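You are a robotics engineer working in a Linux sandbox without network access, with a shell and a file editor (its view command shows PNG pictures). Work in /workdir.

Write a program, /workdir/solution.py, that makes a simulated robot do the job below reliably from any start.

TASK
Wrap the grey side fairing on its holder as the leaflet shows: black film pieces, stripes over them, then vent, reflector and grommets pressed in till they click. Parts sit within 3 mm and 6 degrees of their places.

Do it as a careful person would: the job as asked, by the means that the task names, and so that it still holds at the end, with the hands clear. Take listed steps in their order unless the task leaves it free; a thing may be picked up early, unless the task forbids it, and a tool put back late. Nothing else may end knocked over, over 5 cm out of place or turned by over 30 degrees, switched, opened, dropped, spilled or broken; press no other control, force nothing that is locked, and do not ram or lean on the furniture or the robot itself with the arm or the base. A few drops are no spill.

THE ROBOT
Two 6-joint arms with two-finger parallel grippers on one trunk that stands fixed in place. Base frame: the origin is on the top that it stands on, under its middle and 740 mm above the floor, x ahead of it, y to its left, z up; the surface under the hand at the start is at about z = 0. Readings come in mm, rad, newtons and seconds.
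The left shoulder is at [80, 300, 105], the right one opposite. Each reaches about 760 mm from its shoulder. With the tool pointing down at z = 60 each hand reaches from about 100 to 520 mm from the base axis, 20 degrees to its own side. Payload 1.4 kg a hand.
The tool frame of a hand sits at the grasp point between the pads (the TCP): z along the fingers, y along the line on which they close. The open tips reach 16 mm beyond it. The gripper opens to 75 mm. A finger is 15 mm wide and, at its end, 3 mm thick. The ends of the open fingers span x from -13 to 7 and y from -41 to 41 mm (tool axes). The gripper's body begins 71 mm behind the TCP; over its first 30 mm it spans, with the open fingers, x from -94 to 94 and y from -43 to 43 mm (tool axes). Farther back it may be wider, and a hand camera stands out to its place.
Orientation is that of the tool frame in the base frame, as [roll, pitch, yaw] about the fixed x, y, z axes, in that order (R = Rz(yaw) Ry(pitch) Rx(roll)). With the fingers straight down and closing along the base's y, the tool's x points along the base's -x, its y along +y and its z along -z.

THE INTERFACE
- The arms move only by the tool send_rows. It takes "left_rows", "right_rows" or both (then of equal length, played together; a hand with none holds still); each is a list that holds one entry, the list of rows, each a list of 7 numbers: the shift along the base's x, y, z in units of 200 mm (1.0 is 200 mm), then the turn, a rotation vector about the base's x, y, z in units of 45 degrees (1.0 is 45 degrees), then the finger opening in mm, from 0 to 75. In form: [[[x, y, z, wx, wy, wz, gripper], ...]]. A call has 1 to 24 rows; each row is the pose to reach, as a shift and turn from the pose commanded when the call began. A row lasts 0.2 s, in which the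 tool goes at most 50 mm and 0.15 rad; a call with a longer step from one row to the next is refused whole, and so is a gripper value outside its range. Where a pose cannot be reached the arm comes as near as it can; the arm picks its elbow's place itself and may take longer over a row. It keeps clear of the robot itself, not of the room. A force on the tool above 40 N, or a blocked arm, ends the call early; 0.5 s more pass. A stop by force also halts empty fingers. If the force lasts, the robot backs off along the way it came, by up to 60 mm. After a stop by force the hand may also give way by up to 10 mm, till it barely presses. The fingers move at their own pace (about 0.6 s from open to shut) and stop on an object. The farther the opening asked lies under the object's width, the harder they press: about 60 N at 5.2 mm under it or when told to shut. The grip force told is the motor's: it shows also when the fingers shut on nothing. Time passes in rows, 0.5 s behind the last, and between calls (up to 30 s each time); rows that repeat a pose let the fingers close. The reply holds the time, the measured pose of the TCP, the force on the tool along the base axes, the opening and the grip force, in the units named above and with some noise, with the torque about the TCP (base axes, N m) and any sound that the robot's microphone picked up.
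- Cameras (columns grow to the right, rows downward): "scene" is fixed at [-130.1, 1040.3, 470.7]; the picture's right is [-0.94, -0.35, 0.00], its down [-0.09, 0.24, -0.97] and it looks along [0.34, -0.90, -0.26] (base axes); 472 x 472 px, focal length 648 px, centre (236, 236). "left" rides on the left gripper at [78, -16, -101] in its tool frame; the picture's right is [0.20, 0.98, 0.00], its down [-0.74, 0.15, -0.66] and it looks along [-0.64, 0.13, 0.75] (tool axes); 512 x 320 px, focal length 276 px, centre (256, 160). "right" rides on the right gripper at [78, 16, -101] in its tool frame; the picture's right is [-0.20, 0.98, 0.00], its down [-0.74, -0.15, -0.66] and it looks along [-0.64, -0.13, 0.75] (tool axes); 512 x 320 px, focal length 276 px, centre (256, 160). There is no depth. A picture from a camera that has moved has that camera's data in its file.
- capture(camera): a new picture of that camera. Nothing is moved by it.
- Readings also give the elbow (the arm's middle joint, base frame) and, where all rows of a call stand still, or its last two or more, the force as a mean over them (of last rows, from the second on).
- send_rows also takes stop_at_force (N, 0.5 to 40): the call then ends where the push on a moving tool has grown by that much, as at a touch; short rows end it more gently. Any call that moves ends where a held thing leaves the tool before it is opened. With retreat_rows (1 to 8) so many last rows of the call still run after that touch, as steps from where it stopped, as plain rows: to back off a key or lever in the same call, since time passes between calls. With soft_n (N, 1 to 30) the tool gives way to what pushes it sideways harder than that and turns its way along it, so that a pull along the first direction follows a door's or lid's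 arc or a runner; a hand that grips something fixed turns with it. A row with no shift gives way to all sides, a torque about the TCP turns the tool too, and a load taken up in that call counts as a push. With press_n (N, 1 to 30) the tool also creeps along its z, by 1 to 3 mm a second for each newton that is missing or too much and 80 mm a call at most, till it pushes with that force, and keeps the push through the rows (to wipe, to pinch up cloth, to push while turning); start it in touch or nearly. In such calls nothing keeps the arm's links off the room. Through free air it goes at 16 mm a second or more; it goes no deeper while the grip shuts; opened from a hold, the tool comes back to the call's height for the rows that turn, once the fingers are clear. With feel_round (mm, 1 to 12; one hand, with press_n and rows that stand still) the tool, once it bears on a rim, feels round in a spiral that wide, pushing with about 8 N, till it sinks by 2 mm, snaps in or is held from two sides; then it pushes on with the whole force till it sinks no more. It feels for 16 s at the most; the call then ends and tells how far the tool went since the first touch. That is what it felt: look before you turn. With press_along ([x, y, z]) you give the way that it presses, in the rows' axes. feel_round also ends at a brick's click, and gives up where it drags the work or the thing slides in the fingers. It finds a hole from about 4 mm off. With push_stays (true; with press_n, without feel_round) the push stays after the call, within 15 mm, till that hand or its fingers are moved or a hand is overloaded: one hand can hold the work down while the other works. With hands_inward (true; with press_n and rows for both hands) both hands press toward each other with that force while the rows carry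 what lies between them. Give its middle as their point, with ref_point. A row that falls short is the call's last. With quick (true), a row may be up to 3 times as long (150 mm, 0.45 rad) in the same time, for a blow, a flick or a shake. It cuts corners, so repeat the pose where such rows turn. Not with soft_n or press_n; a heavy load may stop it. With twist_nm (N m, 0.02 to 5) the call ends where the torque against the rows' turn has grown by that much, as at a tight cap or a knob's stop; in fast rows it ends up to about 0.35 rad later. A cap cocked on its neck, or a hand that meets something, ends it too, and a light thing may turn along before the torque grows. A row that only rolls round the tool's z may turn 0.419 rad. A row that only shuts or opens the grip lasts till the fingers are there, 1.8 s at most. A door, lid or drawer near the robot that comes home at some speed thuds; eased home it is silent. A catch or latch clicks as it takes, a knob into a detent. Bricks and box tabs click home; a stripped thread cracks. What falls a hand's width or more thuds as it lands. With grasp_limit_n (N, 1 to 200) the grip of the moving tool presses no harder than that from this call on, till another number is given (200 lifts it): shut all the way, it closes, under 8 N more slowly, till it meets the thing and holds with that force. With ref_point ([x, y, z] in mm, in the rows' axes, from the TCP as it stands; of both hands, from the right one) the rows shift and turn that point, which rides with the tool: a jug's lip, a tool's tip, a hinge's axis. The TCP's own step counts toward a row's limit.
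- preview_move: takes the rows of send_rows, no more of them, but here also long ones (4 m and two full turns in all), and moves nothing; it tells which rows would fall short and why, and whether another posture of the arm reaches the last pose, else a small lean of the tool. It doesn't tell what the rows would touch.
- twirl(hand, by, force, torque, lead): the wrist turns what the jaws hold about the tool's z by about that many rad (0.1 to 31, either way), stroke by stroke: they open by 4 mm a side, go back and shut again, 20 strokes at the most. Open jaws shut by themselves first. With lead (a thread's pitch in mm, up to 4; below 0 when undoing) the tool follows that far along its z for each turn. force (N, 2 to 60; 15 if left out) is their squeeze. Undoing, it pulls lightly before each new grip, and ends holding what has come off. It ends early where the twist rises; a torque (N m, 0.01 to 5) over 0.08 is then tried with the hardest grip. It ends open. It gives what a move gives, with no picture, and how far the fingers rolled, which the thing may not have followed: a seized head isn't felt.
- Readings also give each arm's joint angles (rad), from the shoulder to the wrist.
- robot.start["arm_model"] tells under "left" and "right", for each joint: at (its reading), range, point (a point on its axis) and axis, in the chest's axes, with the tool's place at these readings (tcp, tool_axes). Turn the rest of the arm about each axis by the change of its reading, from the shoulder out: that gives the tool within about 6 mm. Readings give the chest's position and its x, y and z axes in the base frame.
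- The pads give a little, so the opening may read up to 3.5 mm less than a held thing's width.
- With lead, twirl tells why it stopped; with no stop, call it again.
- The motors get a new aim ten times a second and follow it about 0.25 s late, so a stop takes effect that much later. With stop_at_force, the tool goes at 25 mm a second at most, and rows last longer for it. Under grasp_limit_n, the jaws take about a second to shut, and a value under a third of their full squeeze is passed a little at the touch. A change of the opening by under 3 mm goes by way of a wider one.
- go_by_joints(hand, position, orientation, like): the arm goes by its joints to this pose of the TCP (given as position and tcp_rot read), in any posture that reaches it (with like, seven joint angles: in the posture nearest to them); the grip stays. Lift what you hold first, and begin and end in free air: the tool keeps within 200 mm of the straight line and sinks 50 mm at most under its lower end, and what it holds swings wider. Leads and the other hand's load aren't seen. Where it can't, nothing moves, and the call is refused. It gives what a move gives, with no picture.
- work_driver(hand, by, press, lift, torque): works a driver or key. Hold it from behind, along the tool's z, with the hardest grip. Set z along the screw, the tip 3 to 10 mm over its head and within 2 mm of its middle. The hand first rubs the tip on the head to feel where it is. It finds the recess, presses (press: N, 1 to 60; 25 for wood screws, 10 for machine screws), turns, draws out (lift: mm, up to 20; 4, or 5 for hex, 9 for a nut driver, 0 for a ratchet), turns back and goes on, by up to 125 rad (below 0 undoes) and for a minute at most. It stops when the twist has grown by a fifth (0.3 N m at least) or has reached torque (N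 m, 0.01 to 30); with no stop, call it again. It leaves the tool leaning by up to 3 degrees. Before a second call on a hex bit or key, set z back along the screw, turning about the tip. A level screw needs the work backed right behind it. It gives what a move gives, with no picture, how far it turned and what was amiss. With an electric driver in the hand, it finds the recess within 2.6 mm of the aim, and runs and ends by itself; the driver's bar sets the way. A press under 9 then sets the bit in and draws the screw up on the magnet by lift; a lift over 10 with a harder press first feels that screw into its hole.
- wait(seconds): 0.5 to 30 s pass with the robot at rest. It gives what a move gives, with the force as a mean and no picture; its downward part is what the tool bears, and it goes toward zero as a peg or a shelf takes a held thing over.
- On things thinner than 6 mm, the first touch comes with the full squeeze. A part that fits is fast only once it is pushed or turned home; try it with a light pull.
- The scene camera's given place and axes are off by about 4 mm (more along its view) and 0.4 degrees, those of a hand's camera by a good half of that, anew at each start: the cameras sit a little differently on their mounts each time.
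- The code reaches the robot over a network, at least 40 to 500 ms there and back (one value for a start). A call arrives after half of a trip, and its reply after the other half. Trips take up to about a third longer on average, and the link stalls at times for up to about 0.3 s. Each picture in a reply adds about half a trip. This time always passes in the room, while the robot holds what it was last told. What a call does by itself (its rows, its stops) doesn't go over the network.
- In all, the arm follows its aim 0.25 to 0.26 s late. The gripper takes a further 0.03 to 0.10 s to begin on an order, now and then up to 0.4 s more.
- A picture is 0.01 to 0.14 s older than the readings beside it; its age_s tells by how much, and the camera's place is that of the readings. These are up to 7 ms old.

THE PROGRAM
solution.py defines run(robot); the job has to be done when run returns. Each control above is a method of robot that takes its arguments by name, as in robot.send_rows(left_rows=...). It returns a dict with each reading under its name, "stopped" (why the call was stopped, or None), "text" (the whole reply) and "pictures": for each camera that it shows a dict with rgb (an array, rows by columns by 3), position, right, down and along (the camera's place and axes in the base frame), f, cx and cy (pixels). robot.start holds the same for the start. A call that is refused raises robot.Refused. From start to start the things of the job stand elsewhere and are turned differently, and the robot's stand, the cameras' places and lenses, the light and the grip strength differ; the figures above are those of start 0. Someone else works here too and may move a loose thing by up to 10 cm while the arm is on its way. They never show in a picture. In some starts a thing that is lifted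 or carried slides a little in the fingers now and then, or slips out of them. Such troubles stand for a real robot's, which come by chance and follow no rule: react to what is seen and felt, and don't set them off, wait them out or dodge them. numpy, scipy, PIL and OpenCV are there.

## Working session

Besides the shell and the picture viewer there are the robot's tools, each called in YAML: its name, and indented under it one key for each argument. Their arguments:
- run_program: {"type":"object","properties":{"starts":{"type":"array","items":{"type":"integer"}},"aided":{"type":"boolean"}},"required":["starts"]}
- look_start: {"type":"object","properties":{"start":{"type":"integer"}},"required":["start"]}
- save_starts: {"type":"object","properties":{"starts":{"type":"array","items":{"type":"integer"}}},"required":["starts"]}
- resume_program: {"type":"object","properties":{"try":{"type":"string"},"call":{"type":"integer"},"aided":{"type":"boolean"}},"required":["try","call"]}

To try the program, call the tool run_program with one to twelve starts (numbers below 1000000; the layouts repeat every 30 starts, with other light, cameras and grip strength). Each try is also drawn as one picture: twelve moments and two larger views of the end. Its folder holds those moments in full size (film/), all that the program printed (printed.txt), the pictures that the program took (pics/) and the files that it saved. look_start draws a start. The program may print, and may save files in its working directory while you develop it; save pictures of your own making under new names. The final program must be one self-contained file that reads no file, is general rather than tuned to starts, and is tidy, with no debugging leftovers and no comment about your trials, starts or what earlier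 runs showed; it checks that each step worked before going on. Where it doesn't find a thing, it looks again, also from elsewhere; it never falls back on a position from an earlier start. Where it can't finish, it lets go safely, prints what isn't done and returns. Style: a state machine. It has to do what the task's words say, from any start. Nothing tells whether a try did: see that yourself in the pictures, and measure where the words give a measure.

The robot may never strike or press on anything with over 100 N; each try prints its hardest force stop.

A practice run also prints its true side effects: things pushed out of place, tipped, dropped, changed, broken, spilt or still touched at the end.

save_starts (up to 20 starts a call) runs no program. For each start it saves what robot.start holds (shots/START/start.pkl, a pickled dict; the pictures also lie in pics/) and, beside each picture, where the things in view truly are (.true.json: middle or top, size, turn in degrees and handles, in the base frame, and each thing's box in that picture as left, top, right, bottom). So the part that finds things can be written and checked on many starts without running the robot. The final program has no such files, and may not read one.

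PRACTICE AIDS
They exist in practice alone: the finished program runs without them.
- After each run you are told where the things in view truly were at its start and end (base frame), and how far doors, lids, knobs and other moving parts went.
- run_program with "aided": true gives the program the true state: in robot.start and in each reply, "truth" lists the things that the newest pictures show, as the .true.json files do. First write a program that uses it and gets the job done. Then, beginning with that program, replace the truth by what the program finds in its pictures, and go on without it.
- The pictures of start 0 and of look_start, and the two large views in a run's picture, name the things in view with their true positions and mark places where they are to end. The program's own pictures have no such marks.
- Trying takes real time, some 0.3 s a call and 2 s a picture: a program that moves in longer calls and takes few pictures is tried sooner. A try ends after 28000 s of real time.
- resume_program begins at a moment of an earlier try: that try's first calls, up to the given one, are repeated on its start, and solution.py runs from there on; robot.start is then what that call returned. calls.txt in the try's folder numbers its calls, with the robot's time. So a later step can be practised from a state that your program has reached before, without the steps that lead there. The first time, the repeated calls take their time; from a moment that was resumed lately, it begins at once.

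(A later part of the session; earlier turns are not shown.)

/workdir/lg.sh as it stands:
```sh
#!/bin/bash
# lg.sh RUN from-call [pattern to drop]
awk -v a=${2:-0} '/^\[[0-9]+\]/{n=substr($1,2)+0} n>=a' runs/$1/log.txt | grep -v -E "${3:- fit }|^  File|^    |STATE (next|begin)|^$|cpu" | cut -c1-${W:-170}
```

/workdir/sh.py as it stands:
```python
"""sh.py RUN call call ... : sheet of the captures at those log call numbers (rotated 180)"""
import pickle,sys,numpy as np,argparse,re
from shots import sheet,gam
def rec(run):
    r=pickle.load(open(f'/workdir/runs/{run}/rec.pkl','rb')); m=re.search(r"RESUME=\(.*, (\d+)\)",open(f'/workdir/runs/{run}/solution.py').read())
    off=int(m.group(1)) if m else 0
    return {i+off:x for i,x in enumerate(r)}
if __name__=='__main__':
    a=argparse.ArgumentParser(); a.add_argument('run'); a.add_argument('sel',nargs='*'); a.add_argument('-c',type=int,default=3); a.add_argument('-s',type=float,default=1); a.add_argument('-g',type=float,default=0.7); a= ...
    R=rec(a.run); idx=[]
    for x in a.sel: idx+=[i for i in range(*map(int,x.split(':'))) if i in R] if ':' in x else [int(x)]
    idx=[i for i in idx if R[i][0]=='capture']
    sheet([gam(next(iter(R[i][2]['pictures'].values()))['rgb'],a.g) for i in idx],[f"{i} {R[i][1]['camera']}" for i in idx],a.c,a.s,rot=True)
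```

```bash
cd /workdir; for s in 5 7; do echo "=== $s"; W=220 ./lg.sh 032_start$s 40; done; cat rd.py
```

```text
=== 5
[51] scan unseen 769 [('v', 466, 2, 0.9), ('g', 416, 18, 0.1)]
[54] scan unseen 704 [('v', 466, 2, 0.9), ('g', 416, 18, 0.1), ('g', 380, -252, 0.4), ('r', 413, 112, 0.4)]
[57] scan unseen 553 [('g', 380, -252, 0.4), ('g', 523, 32, 1.0), ('g', 419, 16, 0.1), ('v', 472, 10, 0.1), ('r', 414, 106, 0.4)]
[62] examine vent [472.  10.  11.] (array([464.5,   9.9,  21. ]), 'tilt 2')
[62] STATE approach vent t 128.5
[62] plan vent left vent pick z [-0.03 -0.36 -0.93] x [ 0.01  0.93 -0.36] place z [-0.   -0.34 -0.94] x [ 0.01  0.94 -0.34] [310. -70.  42.]
[67] STATE take vent t 139.0
[75] in_hand True tips [ 3.04 -0.34  4.02] z [ 0.36  0.01 -0.93] opening 22.5
[75] STATE insert vent t 150.6
[77] in_hand True tips [6.05 0.24 2.09] z [ 0.41 -0.   -0.91] opening 22.5
[83]   ! send_rows ['left_rows'] the left tool went since the first touch: [0.3, -0.9, -2.2]
[83] push 10 {'feel_round': 4} force [ 0.9  0.5 10.3] tips-goal [5.95 1.55 2.54] op 22.8 t 178.9
[84] push 24 {} force [-2.2  3.5 18.4] tips-goal [6.91 1.8  0.83] op 22.8 t 180.8
[87]   ! send_rows ['left_rows'] stopped in row 4 (left hand): the force on the tool passed its limit at 40 N (the readings are from after the stop); the commanded pose is now the measured one
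[87] STATE press vent t 184.6
[90]   ! send_rows ['left_rows'] stopped in row 5 (left hand): the held thing left the tool; the commanded pose is now the measured one
[90] push 24 {} force [-1.3  1.3 -0.1] tips-goal [ 8.87 -7.8  18.79] op 0.0 t 190.1
[96] examine reflector [414. 106.  11.] (array([413.7, 105.2,  12.3]), 'tilt 1')
[96] STATE approach reflector t 199.0
[96] plan reflector left reflector pick z [ 0.06  0.18 -0.98] x [0.25 0.95 0.18] place z [-0.09 -0.15 -0.98] x [-0.5  -0.85  0.17] [ 309. -118.   42.]
[99] STATE take reflector t 205.7
[105] in_hand True tips [-0.43 -1.56  1.23] z [ 0.05  0.17 -0.98] opening 22.8
[105] STATE insert reflector t 214.4
[108] in_hand True tips [-0.52 -1.9   0.32] z [ 0.06  0.16 -0.99] opening 22.8
[114]   ! send_rows ['left_rows'] the left tool went since the first touch: [12.2, -15.7, -10.6] | stopped in row 6 (left hand): it sank and bears again, or is held from two sides; the commanded pose is now the measured 
[114] push 10 {'feel_round': 4} force [-0.6 -0.4  1.1] tips-goal [-20.25  17.97  13.97] op 22.8 t 240.9
[115] push 24 {} force [-4.   2.6  5.2] tips-goal [-17.98  18.46   5.66] op 22.8 t 242.8
[118] STATE press reflector t 246.5
[121] push 24 {} force [0.6 1.  9.9] tips-goal [-1.36  2.23 -0.32] op 0.0 t 251.3
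[127] examine grommet [419.  16.  11.] (array([418. ,  17.9,  13.3]), 'tilt 1')
[127] STATE approach grommet t 264.4
[127] plan grommet right grommet 2 pick z [ 0.18 -0.03 -0.98] x [-0.95  0.24 -0.18] place z [ 0.    0.17 -0.98] x [-0.01 -0.98 -0.17] [ 316. -213.   24.]
[131] STATE take grommet t 273.6
[139] in_hand True tips [ 2.58 -0.41  5.92] z [ 0.2  -0.01 -0.98] opening 17.0
[139] STATE insert grommet t 285.0
[141] in_hand True tips [ 1.85 -0.21  6.86] z [ 0.21  0.02 -0.98] opening 17.0
[147]   ! send_rows ['right_rows'] the right tool went since the first touch: [0.1, -0.6, -1.1] | heard: snap | stopped in row 6 (right hand): it sank and bears again, or is held from two sides; the commanded pose is now
[147] push 10 {'feel_round': 4} force [0.4 0.2 0.4] tips-goal [ 0.1  -0.91 -2.  ] op 16.8 t 299.8
[148] push 24 {} force [ 0.   0.5 18.1] tips-goal [-1.18 -1.06 -9.1 ] op 16.8 t 301.6
[150]   ! send_rows ['right_rows'] heard: pop
[151] STATE press grommet t 305.5
[154] push 24 {} force [ 0.8  0.3 11.9] tips-goal [ -2.92  -0.43 -10.17] op 16.8 t 309.9
[157] examine grommet [ 380. -252.   11.] None
[158]   ! send_rows ['right_rows'] heard: thud
[159] scan unseen 474 [('g', 533, 36, 0.5), ('g', 372, -85, 0.8), ('g', 379, -253, 0.1), ('g', 303, -344, 0.2)]
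[163] examine grommet [ 379. -253.   11.] (array([ 377.5, -252.8,    9.7]), 'tilt 1')
[163] STATE approach grommet t 328.6
[163] plan grommet right grommet 3 pick z [ 0.    0.16 -0.99] x [-0.04 -0.99 -0.16] place z [ 0.17 -0.05 -0.98] x [-0.95  0.27 -0.17] [239. -38.  24.]
[166] Traceback (most recent call last):
<run_path>.Trouble: the grommet is no longer where it was
=== 7
[51] scan unseen 943 [('g', 531, -219, 0.0), ('r', 540, -346, 0.1)]
[54] scan unseen 875 [('r', 540, -346, 0.1), ('v', 464, -2, 0.6), ('g', 531, -219, 0.0)]
[56] scan unseen 857 [('v', 464, -2, 0.6), ('g', 531, -219, 0.0), ('r', 538, -338, 0.0)]
[59] scan unseen 738 [('v', 464, -2, 0.6), ('g', 531, -219, 0.0), ('r', 538, -338, 0.0), ('g', 322, -55, 0.2), ('v', 205, -30, 0.1)]
[63] examine vent [205. -30.  11.] None
[66] scan unseen 695 [('v', 464, -2, 0.6), ('g', 531, -219, 0.0), ('r', 538, -338, 0.0), ('g', 322, -55, 0.2), ('v', 283, -32, 0.7)]
[69] scan unseen 572 [('v', 464, -2, 0.6), ('g', 531, -219, 0.0), ('r', 538, -338, 0.0), ('g', 322, -55, 0.2), ('v', 283, -32, 0.7)]
[72] scan unseen 559 [('v', 464, -2, 0.6), ('r', 538, -338, 0.0), ('g', 322, -55, 0.2), ('v', 283, -32, 0.7), ('g', 531, -219, 0.0)]
[75] scan unseen 550 [('v', 464, -2, 0.6), ('r', 538, -338, 0.0), ('g', 531, -219, 0.0), ('v', 280, -25, 0.3), ('g', 322, -55, 0.2)]
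[79] examine vent [280. -25.  11.] (array([282.9, -21.1,   7. ]), 'tilt 2')
[79] STATE approach vent t 159.2
[79] plan vent right vent pick z [ 0.03  0.17 -0.99] x [-0.38 -0.91 -0.17] place z [-0.    0.17 -0.98] x [ 0.01 -0.98 -0.17] [ 317. -216.   42.]
[84] STATE take vent t 167.4
[88] in_hand True tips [-1.94  0.01  2.97] z [-0.19  0.01 -0.98] opening 22.2
[88] STATE insert vent t 173.6
[90] in_hand True tips [-1.73 -0.06  2.93] z [-0.19  0.03 -0.98] opening 22.2
[93]   ! send_rows ['right_rows'] the right tool went since the first touch: [2.5, 0.1, -7.5] | heard: snap | stopped in row 6 (right hand): it sank and bears again, or is held from two sides; the commanded pose is now t
[93] push 10 {'feel_round': 4} force [ 0.2  0.2 -1.3] tips-goal [-0.15  1.53 -1.11] op 22.2 t 190.1
[94] push 24 {} force [-0.4  0.3 19.9] tips-goal [ 0.02  2.14 -2.14] op 22.2 t 191.9
[95]   ! send_rows ['right_rows'] heard: pop
[97] STATE press vent t 195.5
[100] push 24 {} force [-0.5  2.2 16.8] tips-goal [ 4.67  3.54 10.75] op 14.1 t 200.0
[107] examine reflector [ 538. -338.   11.] (array([ 537.5, -341.1,    4.8]), 'tilt 1')
[107] STATE approach reflector t 214.3
[107] plan reflector right reflector pick z [-0.01 -0.   -1.  ] x [ 0.25 -0.97 -0.  ] place z [-0.  0. -1.] x [ 0.01 -1.   -0.  ] [ 318. -265.   42.]
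[110] STATE take reflector t 219.1
[115] in_hand True tips [-0.54  0.65  1.8 ] z [ 0.02 -0.01 -1.  ] opening 22.8
[115] STATE insert reflector t 226.8
[117] in_hand True tips [-0.58  0.68  1.6 ] z [ 0.04 -0.03 -1.  ] opening 22.8
[123]   ! send_rows ['right_rows'] the right tool went since the first touch: [0.3, -0.3, -0.7]
[123] push 10 {'feel_round': 4} force [-3.8 -0.9  9.1] tips-goal [-1.91 -0.28 11.4 ] op 22.8 t 254.5
[124] push 24 {} force [-4.8  0.9 22.3] tips-goal [-1.92 -2.11 10.03] op 22.8 t 256.3
[126]   ! send_rows ['right_rows'] stopped in row 1 (right hand): the force on the tool passed its limit at 40 N (the readings are from after the stop); the commanded pose is now the measured one
[127] STATE press reflector t 259.7
[130] push 24 {} force [ 1.1  0.6 16.7] tips-goal [ 2.77 -7.49  3.62] op 0.0 t 264.2
[136] examine grommet [ 531. -219.   11.] (array([ 531.5, -215.6,    1. ]), 'tilt 1')
[136] STATE approach grommet t 277.4
[136] plan grommet right grommet 2 pick z [-0.02 -0.   -1.  ] x [ 0.24  0.97 -0.01] place z [-0.  0. -1.] x [ 0.01 -1.   -0.  ] [ 327. -359.   24.]
[140] STATE take grommet t 287.1
[146] in_hand True tips [-0.43 -1.49  2.6 ] z [-0.   -0.03 -1.  ] opening 17.1
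[146] STATE insert grommet t 295.9
[149] in_hand True tips [-0.41 -1.6   2.5 ] z [-0.01 -0.05 -1.  ] opening 17.1
[152]   ! send_rows ['right_rows'] the right tool went since the first touch: [0.4, -0.2, -0.4]
[152] push 10 {'feel_round': 4} force [-2.   0.2  8.1] tips-goal [-0.88  0.31 -6.69] op 16.8 t 325.5
[153] push 24 {} force [-3.4  0.4 19.9] tips-goal [-0.91  1.53 -9.55] op 16.8 t 327.4
[154]   ! send_rows ['right_rows'] stopped in row 2 (right hand): the force on the tool passed its limit at 40 N (the readings are from after the stop); the commanded pose is now the measured one
[156] STATE press grommet t 330.7
[159] push 24 {} force [-2.9  3.5 16.2] tips-goal [0.14 1.61 0.74] op 0.0 t 335.3
[165] examine grommet [322. -55.  11.] (array([321.8, -51.7,   4.8]), 'tilt 1')
[165] STATE approach grommet t 346.3
[165] plan grommet right grommet 3 pick z [-0.01 -0.01 -1.  ] x [ 0.83 -0.56 -0.01] place z [ 0.  0. -1.] x [-1.   -0.01 -0.  ] [ 246. -186.   24.]
[168] STATE take grommet t 351.9
[172] in_hand True tips [-1.89  0.96  1.17] z [-0.02  0.02 -1.  ] opening 17.4
[172] STATE insert grommet t 358.6
[175] in_hand True tips [-2.52  1.55  0.04] z [-0.03  0.03 -1.  ] opening 17.4
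[179]   ! send_rows ['right_rows'] the right tool went since the first touch: [-0.2, -0.3, 0.0]
[179] push 10 {'feel_round': 4} force [-1.7 -1.1 10.4] tips-goal [ 1.89 -0.98 -5.89] op 17.4 t 388.9
[180] push 24 {} force [-0.8 -0.6 23.6] tips-goal [ 1.75 -1.01 -6.59] op 17.4 t 390.7
[181]   ! send_rows ['right_rows'] stopped in row 2 (right hand): the force on the tool passed its limit at 40 N (the readings are from after the stop); the commanded pose is now the measured one
[183] STATE press grommet t 394.4
[186] push 24 {} force [0.8 0.4 9.3] tips-goal [  0.92  -7.32 -12.89] op 0.0 t 399.0
"""rd.py RUN a b : readings per call"""
import sys,numpy as np
from sh import rec
np.set_printoptions(precision=1,suppress=True,linewidth=200)
R=rec(sys.argv[1])
for i in range(int(sys.argv[2]),int(sys.argv[3])):
    if i not in R: continue
    n,k,o=R[i]
    if n=='capture': print(i,n,k); continue
    hs=[h for h in ('left','right') if h+'_rows' in k or k.get('hand')==h] or ['left','right']
    for h in hs: print(i,n[:4],h,len(k.get(h+'_rows',[[]])[0]),'t',o['t'],np.array(o[h+'_position']),'F',np.array(o[h+'_ft_force']),'op',o[h+'_opening'],o[h+'_gripper_force'],{a:b for a,b in k.items() if 'rows' not in a and a!='press_along'},o['stopped'] or '')
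```

View /workdir/runs/032_start0/film.png

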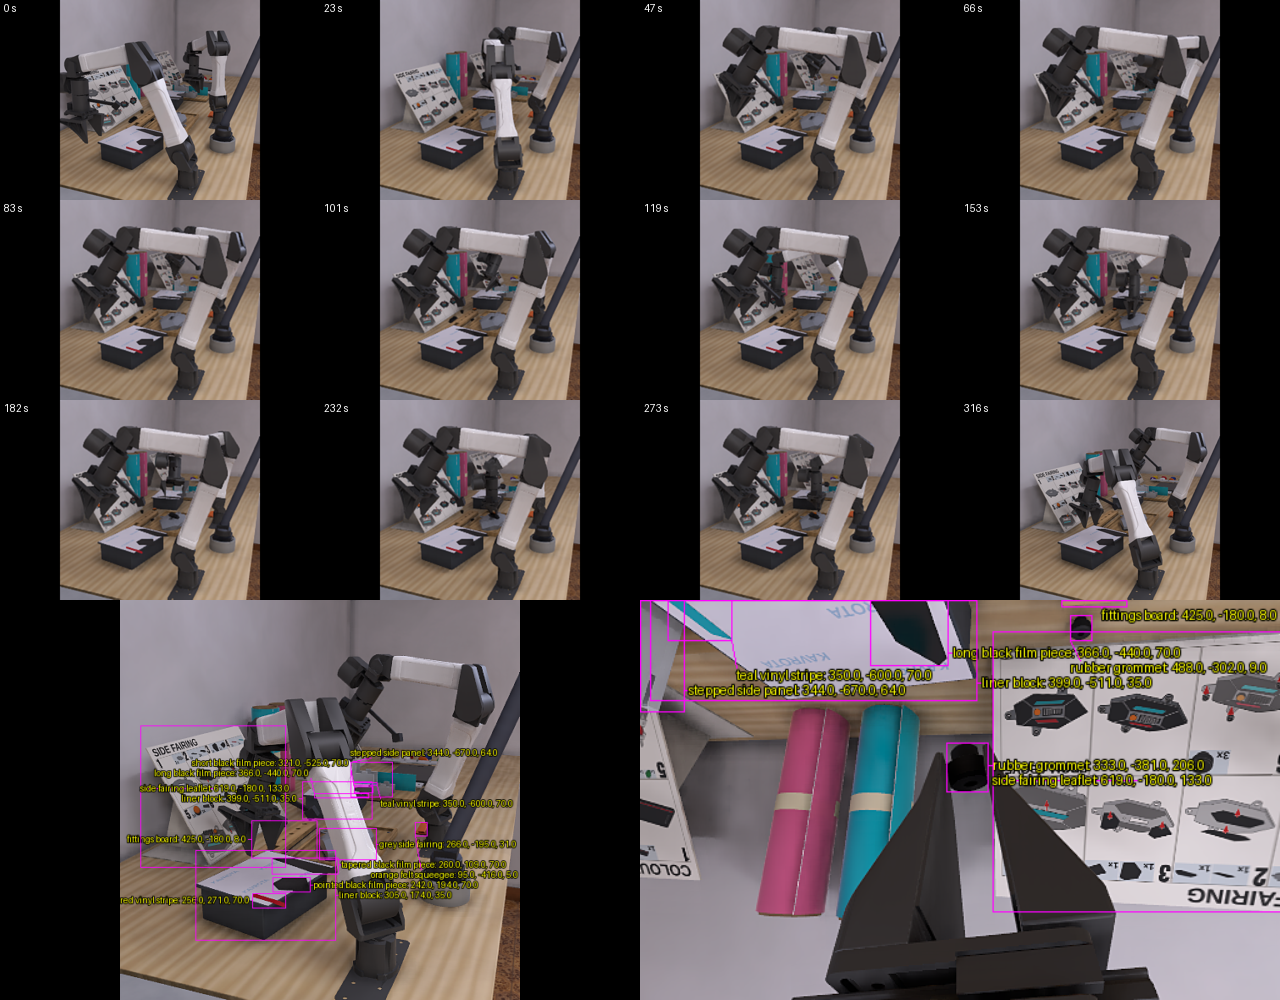

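```bash
cd /workdir; python3 rd.py 032_start7 84 102; python3 rd.py 032_start0 62 82; python3 rd.py 032_start0 128 145; cat sh.py zs.py
```

```text
84 capture {'camera': 'right'}
85 send right 7 t 169.8 [287.7 -27.2  26.4] F [ 0.1 -0.1  0.6] op 36.9 0.0 {} 
86 send right 2 t 171.4 [287.2 -26.7  25.4] F [ 0.8 -0.7 -0.2] op 22.2 31.1 {'grasp_limit_n': 30} 
87 send right 8 t 173.6 [287.1 -32.8  56.5] F [-0.7 -0.1 -0.7] op 22.2 30.3 {} 
88 capture {'camera': 'right'}
89 send right 11 t 176.6 [ 317.5 -222.    94.5] F [0.6 0.4 0.4] op 22.2 30.7 {} 
90 capture {'camera': 'right'}
91 send right 7 t 178.8 [ 318.  -220.5   69.8] F [-0.1  0.   0.6] op 22.2 30.5 {} 
92 send right 3 t 180.1 [ 318.6 -220.4   69.3] F [ 0.9  0.7 -0.6] op 22.2 30.7 {} 
93 send right 6 t 190.1 [ 320.4 -220.7   58.2] F [ 0.2  0.2 -1.3] op 22.2 30.6 {'press_n': 10, 'feel_round': 4} stopped in row 6 (right hand): it sank and bears again, or is held from two sides; the commanded pose is now the measured one
94 send right 6 t 191.9 [ 320.8 -220.9   57. ] F [-0.4  0.3 19.9] op 22.2 31.0 {'press_n': 24} 
95 send right 2 t 192.9 [ 320.6 -221.    57. ] F [-2.2 -0.8 20.4] op 22.2 31.0 {} 
96 send right 2 t 194.1 [ 325.6 -221.    57.3] F [-2.3  0.3 19.8] op 31.5 0.5 {'grasp_limit_n': 200} 
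97 send right 4 t 195.5 [ 323.1 -222.9   60.6] F [-0.6  0.6 -0.1] op 31.2 0.0 {} 
98 send right 3 t 196.8 [ 320.5 -217.7   78. ] F [-0.2 -0.4 -2.7] op 14.4 51.9 {} 
99 send right 4 t 198.2 [ 321.9 -218.1   77.6] F [0.5 1.3 0.2] op 14.4 52.1 {} 
100 send right 6 t 200.0 [ 322.  -223.1   70. ] F [-0.5  2.2 16.8] op 14.1 52.2 {'press_n': 24} 
101 send right 2 t 201.0 [ 321.9 -223.9   70. ] F [-4.6  3.4 19.5] op 14.1 52.1 {} 
62 capture {'camera': 'right'}
63 send right 7 t 123.9 [ 476.7 -165.3   26.6] F [0.  0.4 0.1] op 36.9 0.1 {} 
64 send right 2 t 125.5 [ 476.3 -165.1   23.9] F [0.9 0.3 0.9] op 22.9 26.8 {'grasp_limit_n': 30} 
65 send right 8 t 127.6 [ 476.8 -169.9   56.2] F [-1.5  0.  -1.7] op 22.9 26.9 {} 
66 capture {'camera': 'right'}
67 send right 12 t 130.8 [ 272.7 -166.6   94. ] F [ 0.9 -1.2 -0.1] op 22.9 27.3 {} 
68 capture {'camera': 'right'}
69 send right 6 t 132.8 [ 271.4 -169.8   72.8] F [0.4 0.3 0.1] op 22.9 27.5 {} 
70 send right 3 t 134.0 [ 270.5 -169.    71.7] F [ 0.1 -0.4  0.3] op 22.9 27.3 {} 
71 send right 3 t 135.2 [ 271.2 -168.5   71.7] F [ 0.6 -0.5  0.2] op 22.9 27.7 {} 
72 send right 6 t 153.0 [ 273.4 -169.2   62. ] F [-1.9 -0.2 10.9] op 22.9 27.0 {'press_n': 10, 'feel_round': 4} 
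73 send right 6 t 154.7 [ 273.  -168.2   61.1] F [-2.7 -4.6 19.8] op 22.9 27.2 {'press_n': 24} 
74 send right 2 t 155.7 [ 272.8 -169.1   59.1] F [ -4.3 -10.8  26.2] op 22.9 26.9 {} 
75 send right 2 t 156.9 [ 271.7 -168.5   57.5] F [-5.  -9.9 26.6] op 30.1 0.1 {'grasp_limit_n': 200} 
76 send right 6 t 158.7 [ 274.6 -172.8   60.9] F [-2.7  2.   4.9] op 30.8 0.1 {} 
77 send right 6 t 160.7 [ 274.5 -169.7   74.5] F [ 0.7 -1.2  6.7] op 22.9 60.0 {} 
78 send right 5 t 162.3 [ 274.4 -171.3   73.9] F [-0.3  0.3  1.1] op 22.9 59.8 {} 
79 send right 6 t 164.1 [ 275.3 -172.8   61.6] F [ 0.2 -2.8 16.7] op 22.8 60.5 {'press_n': 24} 
80 send right 2 t 165.0 [ 275.3 -172.8   59.5] F [-1.  -2.  23.9] op 22.8 59.6 {} 
81 send right 6 t 166.8 [ 273.  -170.2   64.7] F [ 0.6 -0.6  0.2] op 22.8 59.5 {} 
128 send right 2 t 264.3 [ 376.7 -189.1   25.5] F [ 0.  -0.4  0.3] op 17.8 25.0 {'grasp_limit_n': 30} 
129 send right 8 t 266.5 [ 378.6 -187.5   57.7] F [-0.3  0.8 -0.7] op 17.8 24.9 {} 
130 capture {'camera': 'right'}
131 send right 17 t 270.6 [ 278.4 -313.7   76. ] F [-0.4  0.5  0.2] op 17.8 29.7 {} 
132 capture {'camera': 'right'}
133 send right 6 t 272.7 [ 279.6 -316.3   54. ] F [0.5 0.  1. ] op 17.8 29.9 {} 
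134 send right 3 t 273.9 [ 280.4 -315.3   52.6] F [-0.6  0.5 -0.3] op 17.8 29.5 {} 
135 send right 6 t 277.1 [ 280.2 -317.9   44. ] F [0.2 0.4 3. ] op 17.8 29.3 {'press_n': 10, 'feel_round': 4} stopped in row 6 (right hand): it sank and bears again, or is held from two sides; the commanded pose is now the measured one
136 send right 6 t 278.9 [ 280.5 -318.5   39.4] F [-2.5  3.6 22.7] op 17.8 29.4 {'press_n': 24} 
137 send right 2 t 279.9 [ 280.3 -318.7   38.9] F [-2.3  4.4 24.6] op 17.8 29.6 {} 
138 send right 2 t 282.0 [ 277.5 -319.8   46. ] F [ 0.9 -0.5  0.5] op 27.9 0.0 {'grasp_limit_n': 200} 
139 send right 5 t 283.6 [ 279.1 -320.1   47.9] F [-0.5  0.   0.2] op 27.9 0.0 {} 
140 send right 1 t 284.4 [ 280.5 -311.    63.9] F [-1.2 -0.6 -0.1] op 16.3 59.7 {} 
141 send right 4 t 285.8 [ 279.  -312.5   52.6] F [ 0.1 -0.1  0.6] op 16.3 59.8 {} 
142 send right 6 t 287.6 [ 279.7 -313.    50. ] F [-1.2  2.3 19.5] op 16.3 60.2 {'press_n': 24} 
143 send right 2 t 288.6 [ 281.1 -314.3   46.9] F [-2.1  2.3 18.1] op 16.3 60.2 {} 
144 send right 5 t 290.1 [ 281.7 -313.7   51.5] F [-0.9  0.7  0.4] op 16.3 59.4 {} 
"""sh.py RUN call call ... : sheet of the captures at those log call numbers (rotated 180)"""
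import pickle,sys,numpy as np,argparse,re
from shots import sheet,gam
def rec(run):
    r=pickle.load(open(f'/workdir/runs/{run}/rec.pkl','rb')); m=re.search(r"RESUME=\(.*, (\d+)\)",open(f'/workdir/runs/{run}/solution.py').read())
    off=int(m.group(1)) if m else 0
    return {i+off:x for i,x in enumerate(r)}
if __name__=='__main__':
    a=argparse.ArgumentParser(); a.add_argument('run'); a.add_argument('sel',nargs='*'); a.add_argument('-c',type=int,default=3); a.add_argument('-s',type=float,default=1); a.add_argument('-g',type=float,default=0.7); a=a.parse_args()
    R=rec(a.run); idx=[]
    for x in a.sel: idx+=[i for i in range(*map(int,x.split(':'))) if i in R] if ':' in x else [int(x)]
    idx=[i for i in idx if R[i][0]=='capture']
    sheet([gam(next(iter(R[i][2]['pictures'].values()))['rgb'],a.g) for i in idx],[f"{i} {R[i][1]['camera']}" for i in idx],a.c,a.s,rot=True)
import sys
from sh import *
from shots import zoom
R=rec(sys.argv[1]); x,y,w,h,sc,cols=map(int,sys.argv[2:8]); im=lambda i: np.ascontiguousarray(next(iter(R[i][2]['pictures'].values()))['rgb'][::-1,::-1])
I=[int(a) for a in sys.argv[8:]] or [i for i in R if R[i][0]=='capture']
sheet([zoom(im(i),x,y,w,h,sc,0.6,0) for i in I],I,cols=cols)
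```

```bash
cd /workdir; python3 - <<'E'
from sh import rec
R=rec('032_start0')
for i in (72,73,135): print(i,R[i][2]['text'],'\n',[k for k in R[i][2]])
R=rec('032_start7')
for i in (93,95): print(i,R[i][2]['text'],'\n',[k for k in R[i][2]])
E
ls runs/032_start0 runs/032_start0/film; cat runs/032_start0/printed.txt | head; python3 sh.py 032_start0 62 66 68 98 104 106 125 130 132 -c 3
```

```text
72 t: 153.0
left_position: [326.6, 371.6, 223.6]
left_tcp_rot: [2.997, 0.592, 3.063]
left_ft_force: [0.6, -0.6, 0.6]
left_mean force: [0.08, -0.03, 0.01]
left_moment: [0.03, 0.03, 0.0]
left_opening: 74.8
left_gripper_force: 0.0
left_joint angles: [-0.243, -0.314, 0.0, 1.763, 1.087, 1.534, -0.265]
left_elbow: [0.0, 285.2, 356.1]
right_position: [273.4, -169.2, 62.0]
right_tcp_rot: [-3.025, -0.318, 1.548]
right_ft_force: [-1.9, -0.2, 10.9]
right_mean force: [-1.52, -1.43, 8.66]
right_moment: [-0.17, -0.07, 0.0]
right_opening: 22.9
right_gripper_force: 27.0
right_joint angles: [0.159, -0.068, 0.0, 2.241, 1.03, 1.239, 1.724]
right_elbow: [62.0, -300.1, 367.9]
right joints allow a turn about the tool's z of: [0.175, -4.014]
the right tool went since the first touch: [0.3, -0.2, -0.3]
chest position: [-0.1, -0.1, 105.0]
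chest axes: [[1.0, 0.0, 0.0001], [0.0, 1.0, -0.0001], [-0.0001, 0.0001, 1.0]] 
 ['stopped', 'text', 't', 'left_position', 'left_tcp_rot', 'left_ft_force', 'left_mean force', 'left_moment', 'left_opening', 'left_gripper_force', 'left_joint angles', 'left_elbow', 'right_position', 'right_tcp_rot', 'right_ft_force', 'right_mean force', 'right_moment', 'right_opening', 'right_gripper_force', 'right_joint angles', 'right_elbow', "right joints allow a turn about the tool's z of", 'the right tool went since the first touch', 'chest position', 'chest axes', 'pictures']
73 t: 154.7
left_position: [326.6, 371.6, 223.6]
left_tcp_rot: [2.997, 0.592, 3.063]
left_ft_force: [0.8, 0.4, 0.4]
left_mean force: [-0.03, 0.12, -0.05]
left_moment: [-0.06, 0.0, -0.01]
left_opening: 74.8
left_gripper_force: 0.1
left_joint angles: [-0.243, -0.314, 0.0, 1.763, 1.087, 1.534, -0.265]
left_elbow: [0.0, 285.2, 356.1]
right_position: [273.0, -168.2, 61.1]
right_tcp_rot: [-3.024, -0.335, 1.546]
right_ft_force: [-2.7, -4.6, 19.8]
right_mean force: [-2.88, -4.45, 19.87]
right_moment: [-0.28, -0.05, -0.02]
right_opening: 22.9
right_gripper_force: 27.2
right_joint angles: [0.152, -0.066, 0.0, 2.251, 1.018, 1.222, 1.717]
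right_elbow: [62.0, -300.1, 367.9]
right joints allow a turn about the tool's z of: [0.175, -4.014]
chest position: [-0.1, -0.1, 105.0]
chest axes: [[1.0, 0.0, 0.0002], [0.0, 1.0, -0.0001], [-0.0002, 0.0001, 1.0]] 
 ['stopped', 'text', 't', 'left_position', 'left_tcp_rot', 'left_ft_force', 'left_mean force', 'left_moment', 'left_opening', 'left_gripper_force', 'left_joint angles', 'left_elbow', 'right_position', 'right_tcp_rot', 'right_ft_force', 'right_mean force', 'right_moment', 'right_opening', 'right_gripper_force', 'right_joint angles', 'right_elbow', "right joints allow a turn about the tool's z of", 'chest position', 'chest axes', 'pictures']
135 t: 277.1
left_position: [327.2, 371.7, 224.0]
left_tcp_rot: [2.995, 0.593, 3.063]
left_ft_force: [0.5, -0.6, 1.7]
left_mean force: [-0.02, -0.03, 0.24]
left_moment: [0.0, 0.03, 0.04]
left_opening: 74.8
left_gripper_force: 0.0
left_joint angles: [-0.243, -0.316, 0.0, 1.763, 1.087, 1.534, -0.265]
left_elbow: [0.0, 285.2, 356.1]
right_position: [280.2, -317.9, 44.0]
right_tcp_rot: [3.117, 0.024, -1.576]
right_ft_force: [0.2, 0.4, 3.0]
right_mean force: [-0.1, -0.14, 6.01]
right_moment: [0.0, 0.02, 0.01]
right_opening: 17.8
right_gripper_force: 29.3
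right_joint angles: [0.098, -0.119, 0.0, 2.262, 1.021, 1.545, -1.468]
right_elbow: [48.9, -300.9, 367.0]
right joints allow a turn about the tool's z of: [3.84, -0.524]
the right tool went since the first touch: [-0.6, -1.8, -3.5]
chest position: [-0.1, -0.1, 105.0]
chest axes: [[1.0, 0.0, 0.0], [0.0, 1.0, 0.0], [0.0, 0.0, 1.0]]
stopped in row 6 (right hand): it sank and bears again, or is held from two sides; the commanded pose is now the measured one 
 ['stopped', 'text', 't', 'left_position', 'left_tcp_rot', 'left_ft_force', 'left_mean force', 'left_moment', 'left_opening', 'left_gripper_force', 'left_joint angles', 'left_elbow', 'right_position', 'right_tcp_rot', 'right_ft_force', 'right_mean force', 'right_moment', 'right_opening', 'right_gripper_force', 'right_joint angles', 'right_elbow', "right joints allow a turn about the tool's z of", 'the right tool went since the first touch', 'chest position', 'chest axes', 'stopped in row 6 (right hand)', 'pictures']
93 t: 190.1
left_position: [335.0, 381.7, 229.7]
left_tcp_rot: [2.925, 0.592, 2.999]
left_ft_force: [0.3, 0.5, -0.4]
left_mean force: [0.06, 0.11, -0.09]
left_moment: [-0.01, -0.01, 0.01]
left_opening: 75.0
left_gripper_force: 0.0
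left_joint angles: [-0.244, -0.29, 0.0, 1.731, 1.075, 1.564, -0.319]
left_elbow: [6.1, 287.0, 358.0]
right_position: [320.4, -220.7, 58.2]
right_tcp_rot: [3.122, 0.234, -1.566]
right_ft_force: [0.2, 0.2, -1.3]
right_mean force: [-1.27, 0.09, 8.47]
right_moment: [-0.01, 0.01, 0.01]
right_opening: 22.2
right_gripper_force: 30.6
right_joint angles: [0.307, 0.033, 0.0, 2.037, 1.019, 1.342, -1.265]
right_elbow: [86.9, -291.1, 369.0]
right joints allow a turn about the tool's z of: [3.491, -0.698]
the right tool went since the first touch: [2.5, 0.1, -7.5]
chest position: [0.1, 0.1, 105.0]
chest axes: [[1.0, 0.0, 0.0], [0.0, 1.0, 0.0], [0.0, 0.0, 1.0]]
heard: snap
stopped in row 6 (right hand): it sank and bears again, or is held from two sides; the commanded pose is now the measured one 
 ['stopped', 'text', 't', 'left_position', 'left_tcp_rot', 'left_ft_force', 'left_mean force', 'left_moment', 'left_opening', 'left_gripper_force', 'left_joint angles', 'left_elbow', 'right_position', 'right_tcp_rot', 'right_ft_force', 'right_mean force', 'right_moment', 'right_opening', 'right_gripper_force', 'right_joint angles', 'right_elbow', "right joints allow a turn about the tool's z of", 'the right tool went since the first touch', 'chest position', 'chest axes', 'heard', 'stopped in row 6 (right hand)', 'pictures']
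95 t: 192.9
left_position: [335.0, 381.8, 229.7]
left_tcp_rot: [2.925, 0.592, 2.999]
left_ft_force: [1.1, -0.2, 0.0]
left_moment: [-0.04, 0.03, -0.01]
left_opening: 75.0
left_gripper_force: 0.1
left_joint angles: [-0.244, -0.29, 0.0, 1.731, 1.075, 1.564, -0.319]
left_elbow: [6.1, 287.0, 358.0]
right_position: [320.6, -221.0, 57.0]
right_tcp_rot: [-3.124, 0.245, -1.559]
right_ft_force: [-2.2, -0.8, 20.4]
right_moment: [-0.07, 0.3, 0.04]
right_opening: 22.2
right_gripper_force: 31.0
right_joint angles: [0.305, 0.0, 0.0, 2.077, 0.974, 1.342, -1.264]
right_elbow: [78.9, -293.9, 368.9]
right joints allow a turn about the tool's z of: [3.491, -0.698]
chest position: [0.1, 0.1, 105.0]
chest axes: [[1.0, 0.0, 0.0002], [0.0, 1.0, -0.0002], [-0.0002, 0.0002, 1.0]]
heard: pop 
 ['stopped', 'text', 't', 'left_position', 'left_tcp_rot', 'left_ft_force', 'left_moment', 'left_opening', 'left_gripper_force', 'left_joint angles', 'left_elbow', 'right_position', 'right_tcp_rot', 'right_ft_force', 'right_moment', 'right_opening', 'right_gripper_force', 'right_joint angles', 'right_elbow', "right joints allow a turn about the tool's z of", 'chest position', 'chest axes', 'heard', 'pictures']
runs/032_start0:
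calls.txt
ck.pkl
film
film.png
log.txt
pics
printed.txt
rec.pkl
solution.py

runs/032_start0/film:
00_0s.png
01_23s.png
02_47s.png
03_66s.png
04_83s.png
05_101s.png
06_119s.png
07_153s.png
08_182s.png
09_232s.png
10_273s.png
11_316s.png
DEV CRASH
```

View /workdir/v/m.png

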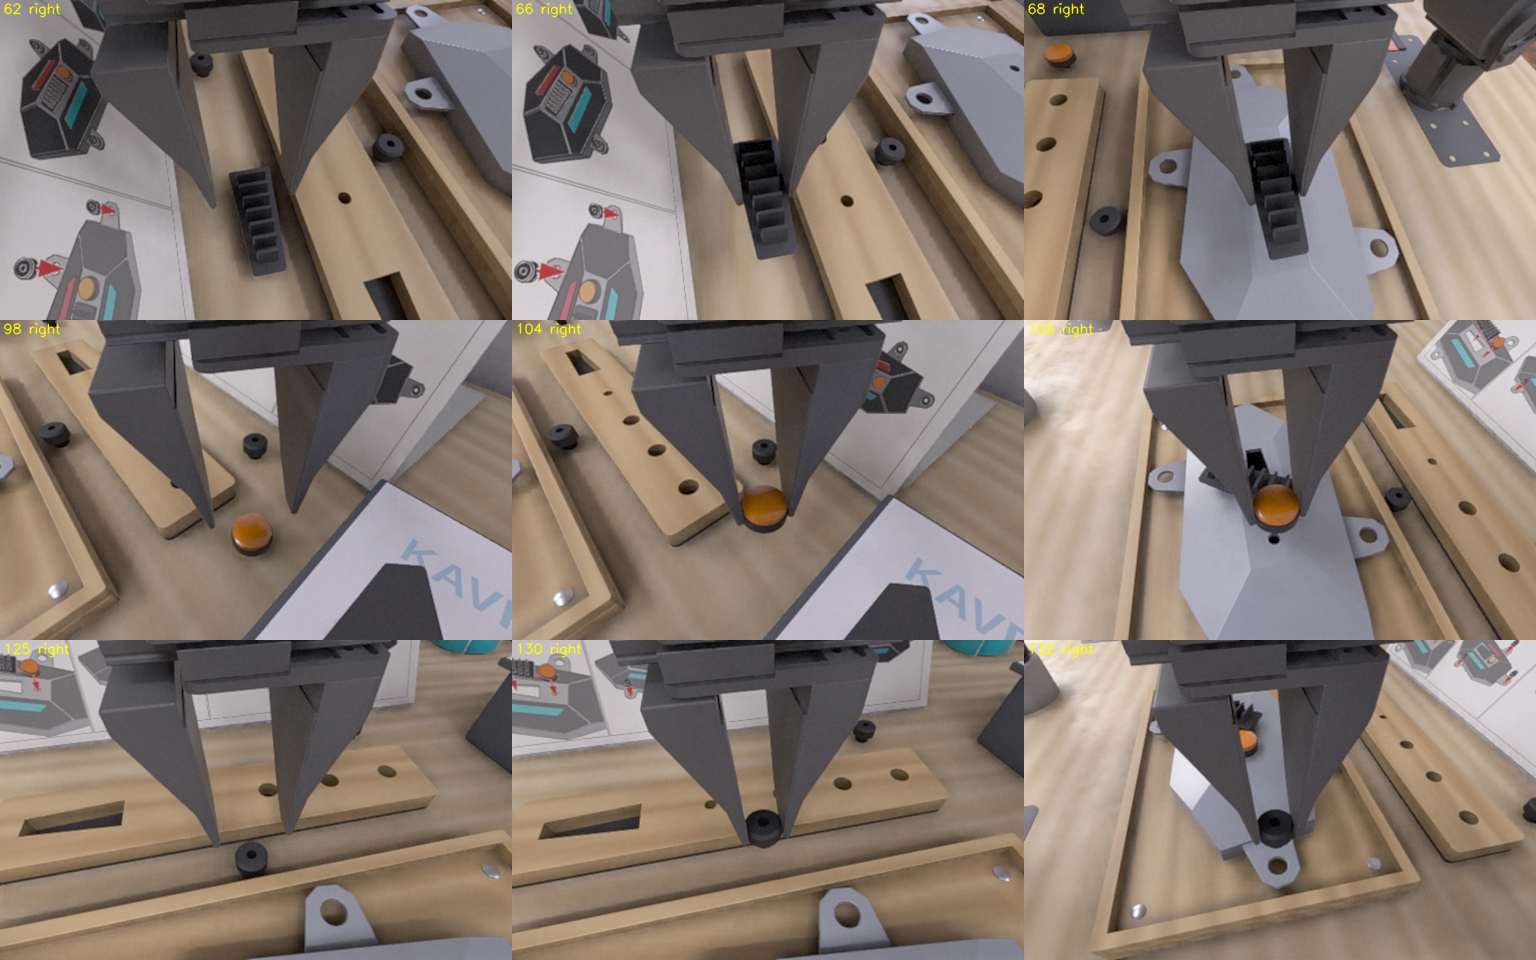

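```bash
cd /workdir; python3 sh.py 032_start90 52:105 -c 3 -s 0.9;  python3 rd.py 032_start35 53 62; python3 rd.py 032_start90 52 99 | grep -v capture
```

```text
53 capture {'camera': 'right'}
54 send right 7 t 122.8 [ 333.2 -321.5   90.2] F [-0.7 -0.5  0.2] op 44.0 0.0 {} 
55 send right 3 t 124.2 [ 333.3 -322.4   89.9] F [-0.9  1.  -0.2] op 44.0 0.2 {} 
56 send right 2 t 125.7 [ 333.9 -323.2   90.8] F [ 0.1 -0.2 -0.7] op 6.0 0.0 {} 
57 send right 2 t 126.9 [ 333.8 -323.3   90.5] F [-0.7  1.4 -0.2] op 0.1 54.2 {} 
58 send right 8 t 129.4 [ 338.6 -322.1   94.4] F [-3.4 -0.8 -0.9] op 0.1 54.1 {} 
59 send right 11 t 132.4 [ 334.4 -323.4   92.3] F [2.3 0.7 1.8] op 0.1 54.6 {} 
60 send right 2 t 134.1 [ 334.5 -323.5   92.9] F [ 0.   1.  -0.7] op 44.3 0.2 {} 
61 send right 4 t 135.8 [ 307.2 -323.7  108.4] F [ 1.  -1.3 -1.7] op 44.3 0.1 {} 
53 send right 6 t 91.2 [ 293.7 -451.    82.5] F [-0.4 -1.8 -0.1] op 44.1 0.1 {} 
54 send right 3 t 92.4 [ 292.5 -451.8   82.8] F [-1.6 -0.3 -0.8] op 44.1 0.1 {} 
55 send right 3 t 93.6 [ 292.  -451.3   83.4] F [ 0.4 -0.1 -0.1] op 44.1 0.0 {} 
56 send right 2 t 94.8 [ 291.4 -450.5   83.1] F [ 0.2 -1.  -0.7] op 6.1 0.0 {} 
57 send right 2 t 95.9 [ 291.9 -450.6   84. ] F [0.6 0.4 0.6] op 0.0 59.9 {} 
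58 send right 10 t 98.5 [ 309.  -446.5  107.7] F [ 0.  -1.5  0.4] op 0.0 59.7 {} 
59 send right 24 t 103.8 [ 391.6 -440.6  221.1] F [-1.6  1.4 -2.2] op 0.0 60.0 {} 
60 send right 7 t 105.8 [ 400.7 -439.8  247.1] F [-1.   1.1 -1.2] op 0.0 59.5 {} 
62 send right 20 t 110.5 [ 184.1 -142.8  196.3] F [-0.1 -0.5  0.1] op 0.0 60.6 {} 
63 send right 24 t 115.9 [ 233.  -240.2   53.8] F [ 0.1  2.  -0.8] op 0.0 59.5 {} 
64 send right 1 t 116.6 [ 232.9 -240.2   53.8] F [ 0.7  3.  -1.2] op 0.0 59.9 {} 
65 send left 17 t 121.0 [185.5 -97.4 120.9] F [0.2 0.3 1. ] op 75.1 0.1 {} 
67 send right 6 t 122.9 [ 232.9 -256.    53.4] F [-0.8  2.  -0.5] op 0.0 59.9 {} 
69 send left 15 t 126.8 [326.  373.4 226.9] F [-1.   0.6 -2.4] op 75.1 0.1 {} 
70 send right 24 t 132.2 [ 182.3 -147.9  197.1] F [-0.2 -0.2 -1. ] op 0.0 58.6 {} 
71 send right 24 t 137.6 [ 228.7 -240.5   55.1] F [ 0.3  4.4 -0.9] op 0.0 57.8 {} 
72 send right 2 t 138.5 [ 228.8 -240.7   55.1] F [-1.7  4.3 -1.3] op 0.0 58.4 {} 
73 send left 17 t 142.7 [182.4 -97.2 119.9] F [-0.1  0.1  1.4] op 75.1 0.1 {} 
75 send right 6 t 144.7 [ 231.7 -255.7   53.4] F [-0.9  2.7 -0.2] op 0.0 58.1 {} 
77 send left 15 t 148.5 [324.4 370.  223.8] F [-0.3 -0.8 -2.3] op 75.1 0.0 {} 
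78 send right 24 t 153.9 [ 184.3 -150.3  195.1] F [0.5 0.  0.5] op 0.0 58.1 {} 
79 send right 24 t 159.2 [ 229.1 -247.    56.4] F [-1.   0.2 -0.6] op 0.0 58.4 {} 
80 send right 1 t 160.0 [ 229.1 -248.4   55.6] F [-0.7  1.  -0.8] op 0.0 58.1 {} 
81 send left 17 t 164.1 [ 203.5 -122.2   93.9] F [0.5 0.3 1. ] op 75.1 0.0 {} 
83 send right 5 t 165.9 [ 231.7 -257.6   56. ] F [-0.9  3.5 -0.3] op 0.0 58.7 {} 
85 send left 15 t 169.7 [320.4 372.8 225.9] F [ 1.6 -0.2  1.1] op 75.1 0.0 {} 
86 send right 24 t 175.1 [ 185.6 -149.6  196.9] F [-0.2 -0.4 -0.3] op 0.0 58.5 {} 
87 send right 24 t 180.4 [ 232.  -246.3   56.4] F [-0.6  0.9  0.5] op 0.0 58.0 {} 
88 send right 2 t 181.4 [ 231.5 -247.7   55.7] F [-1.5  1.9 -0.5] op 0.0 57.9 {} 
89 send left 17 t 185.5 [ 207.1 -127.   100. ] F [-0.2 -0.4  0.4] op 75.1 0.0 {} 
91 send right 5 t 187.3 [ 232.  -250.8   54. ] F [-0.8  2.4  0.6] op 0.0 57.5 {} 
93 send left 15 t 191.2 [325.3 371.2 222.1] F [1.5 0.5 0.3] op 75.1 0.1 {} 
94 send right 24 t 196.5 [ 184.2 -144.1  194.6] F [-0.4  0.1 -1.2] op 0.0 58.1 {} 
95 send right 24 t 201.9 [ 233.1 -238.7   61.5] F [-1.4  0.1  2.1] op 0.0 58.0 {} 
96 send right 1 t 202.7 [ 233.1 -238.8   61.5] F [-0.9  0.3  2.1] op 0.0 58.4 {} 
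97 send left 17 t 206.8 [181.6 -99.4 120. ] F [-1.2  0.5  0.3] op 75.1 0.1 {} 
```

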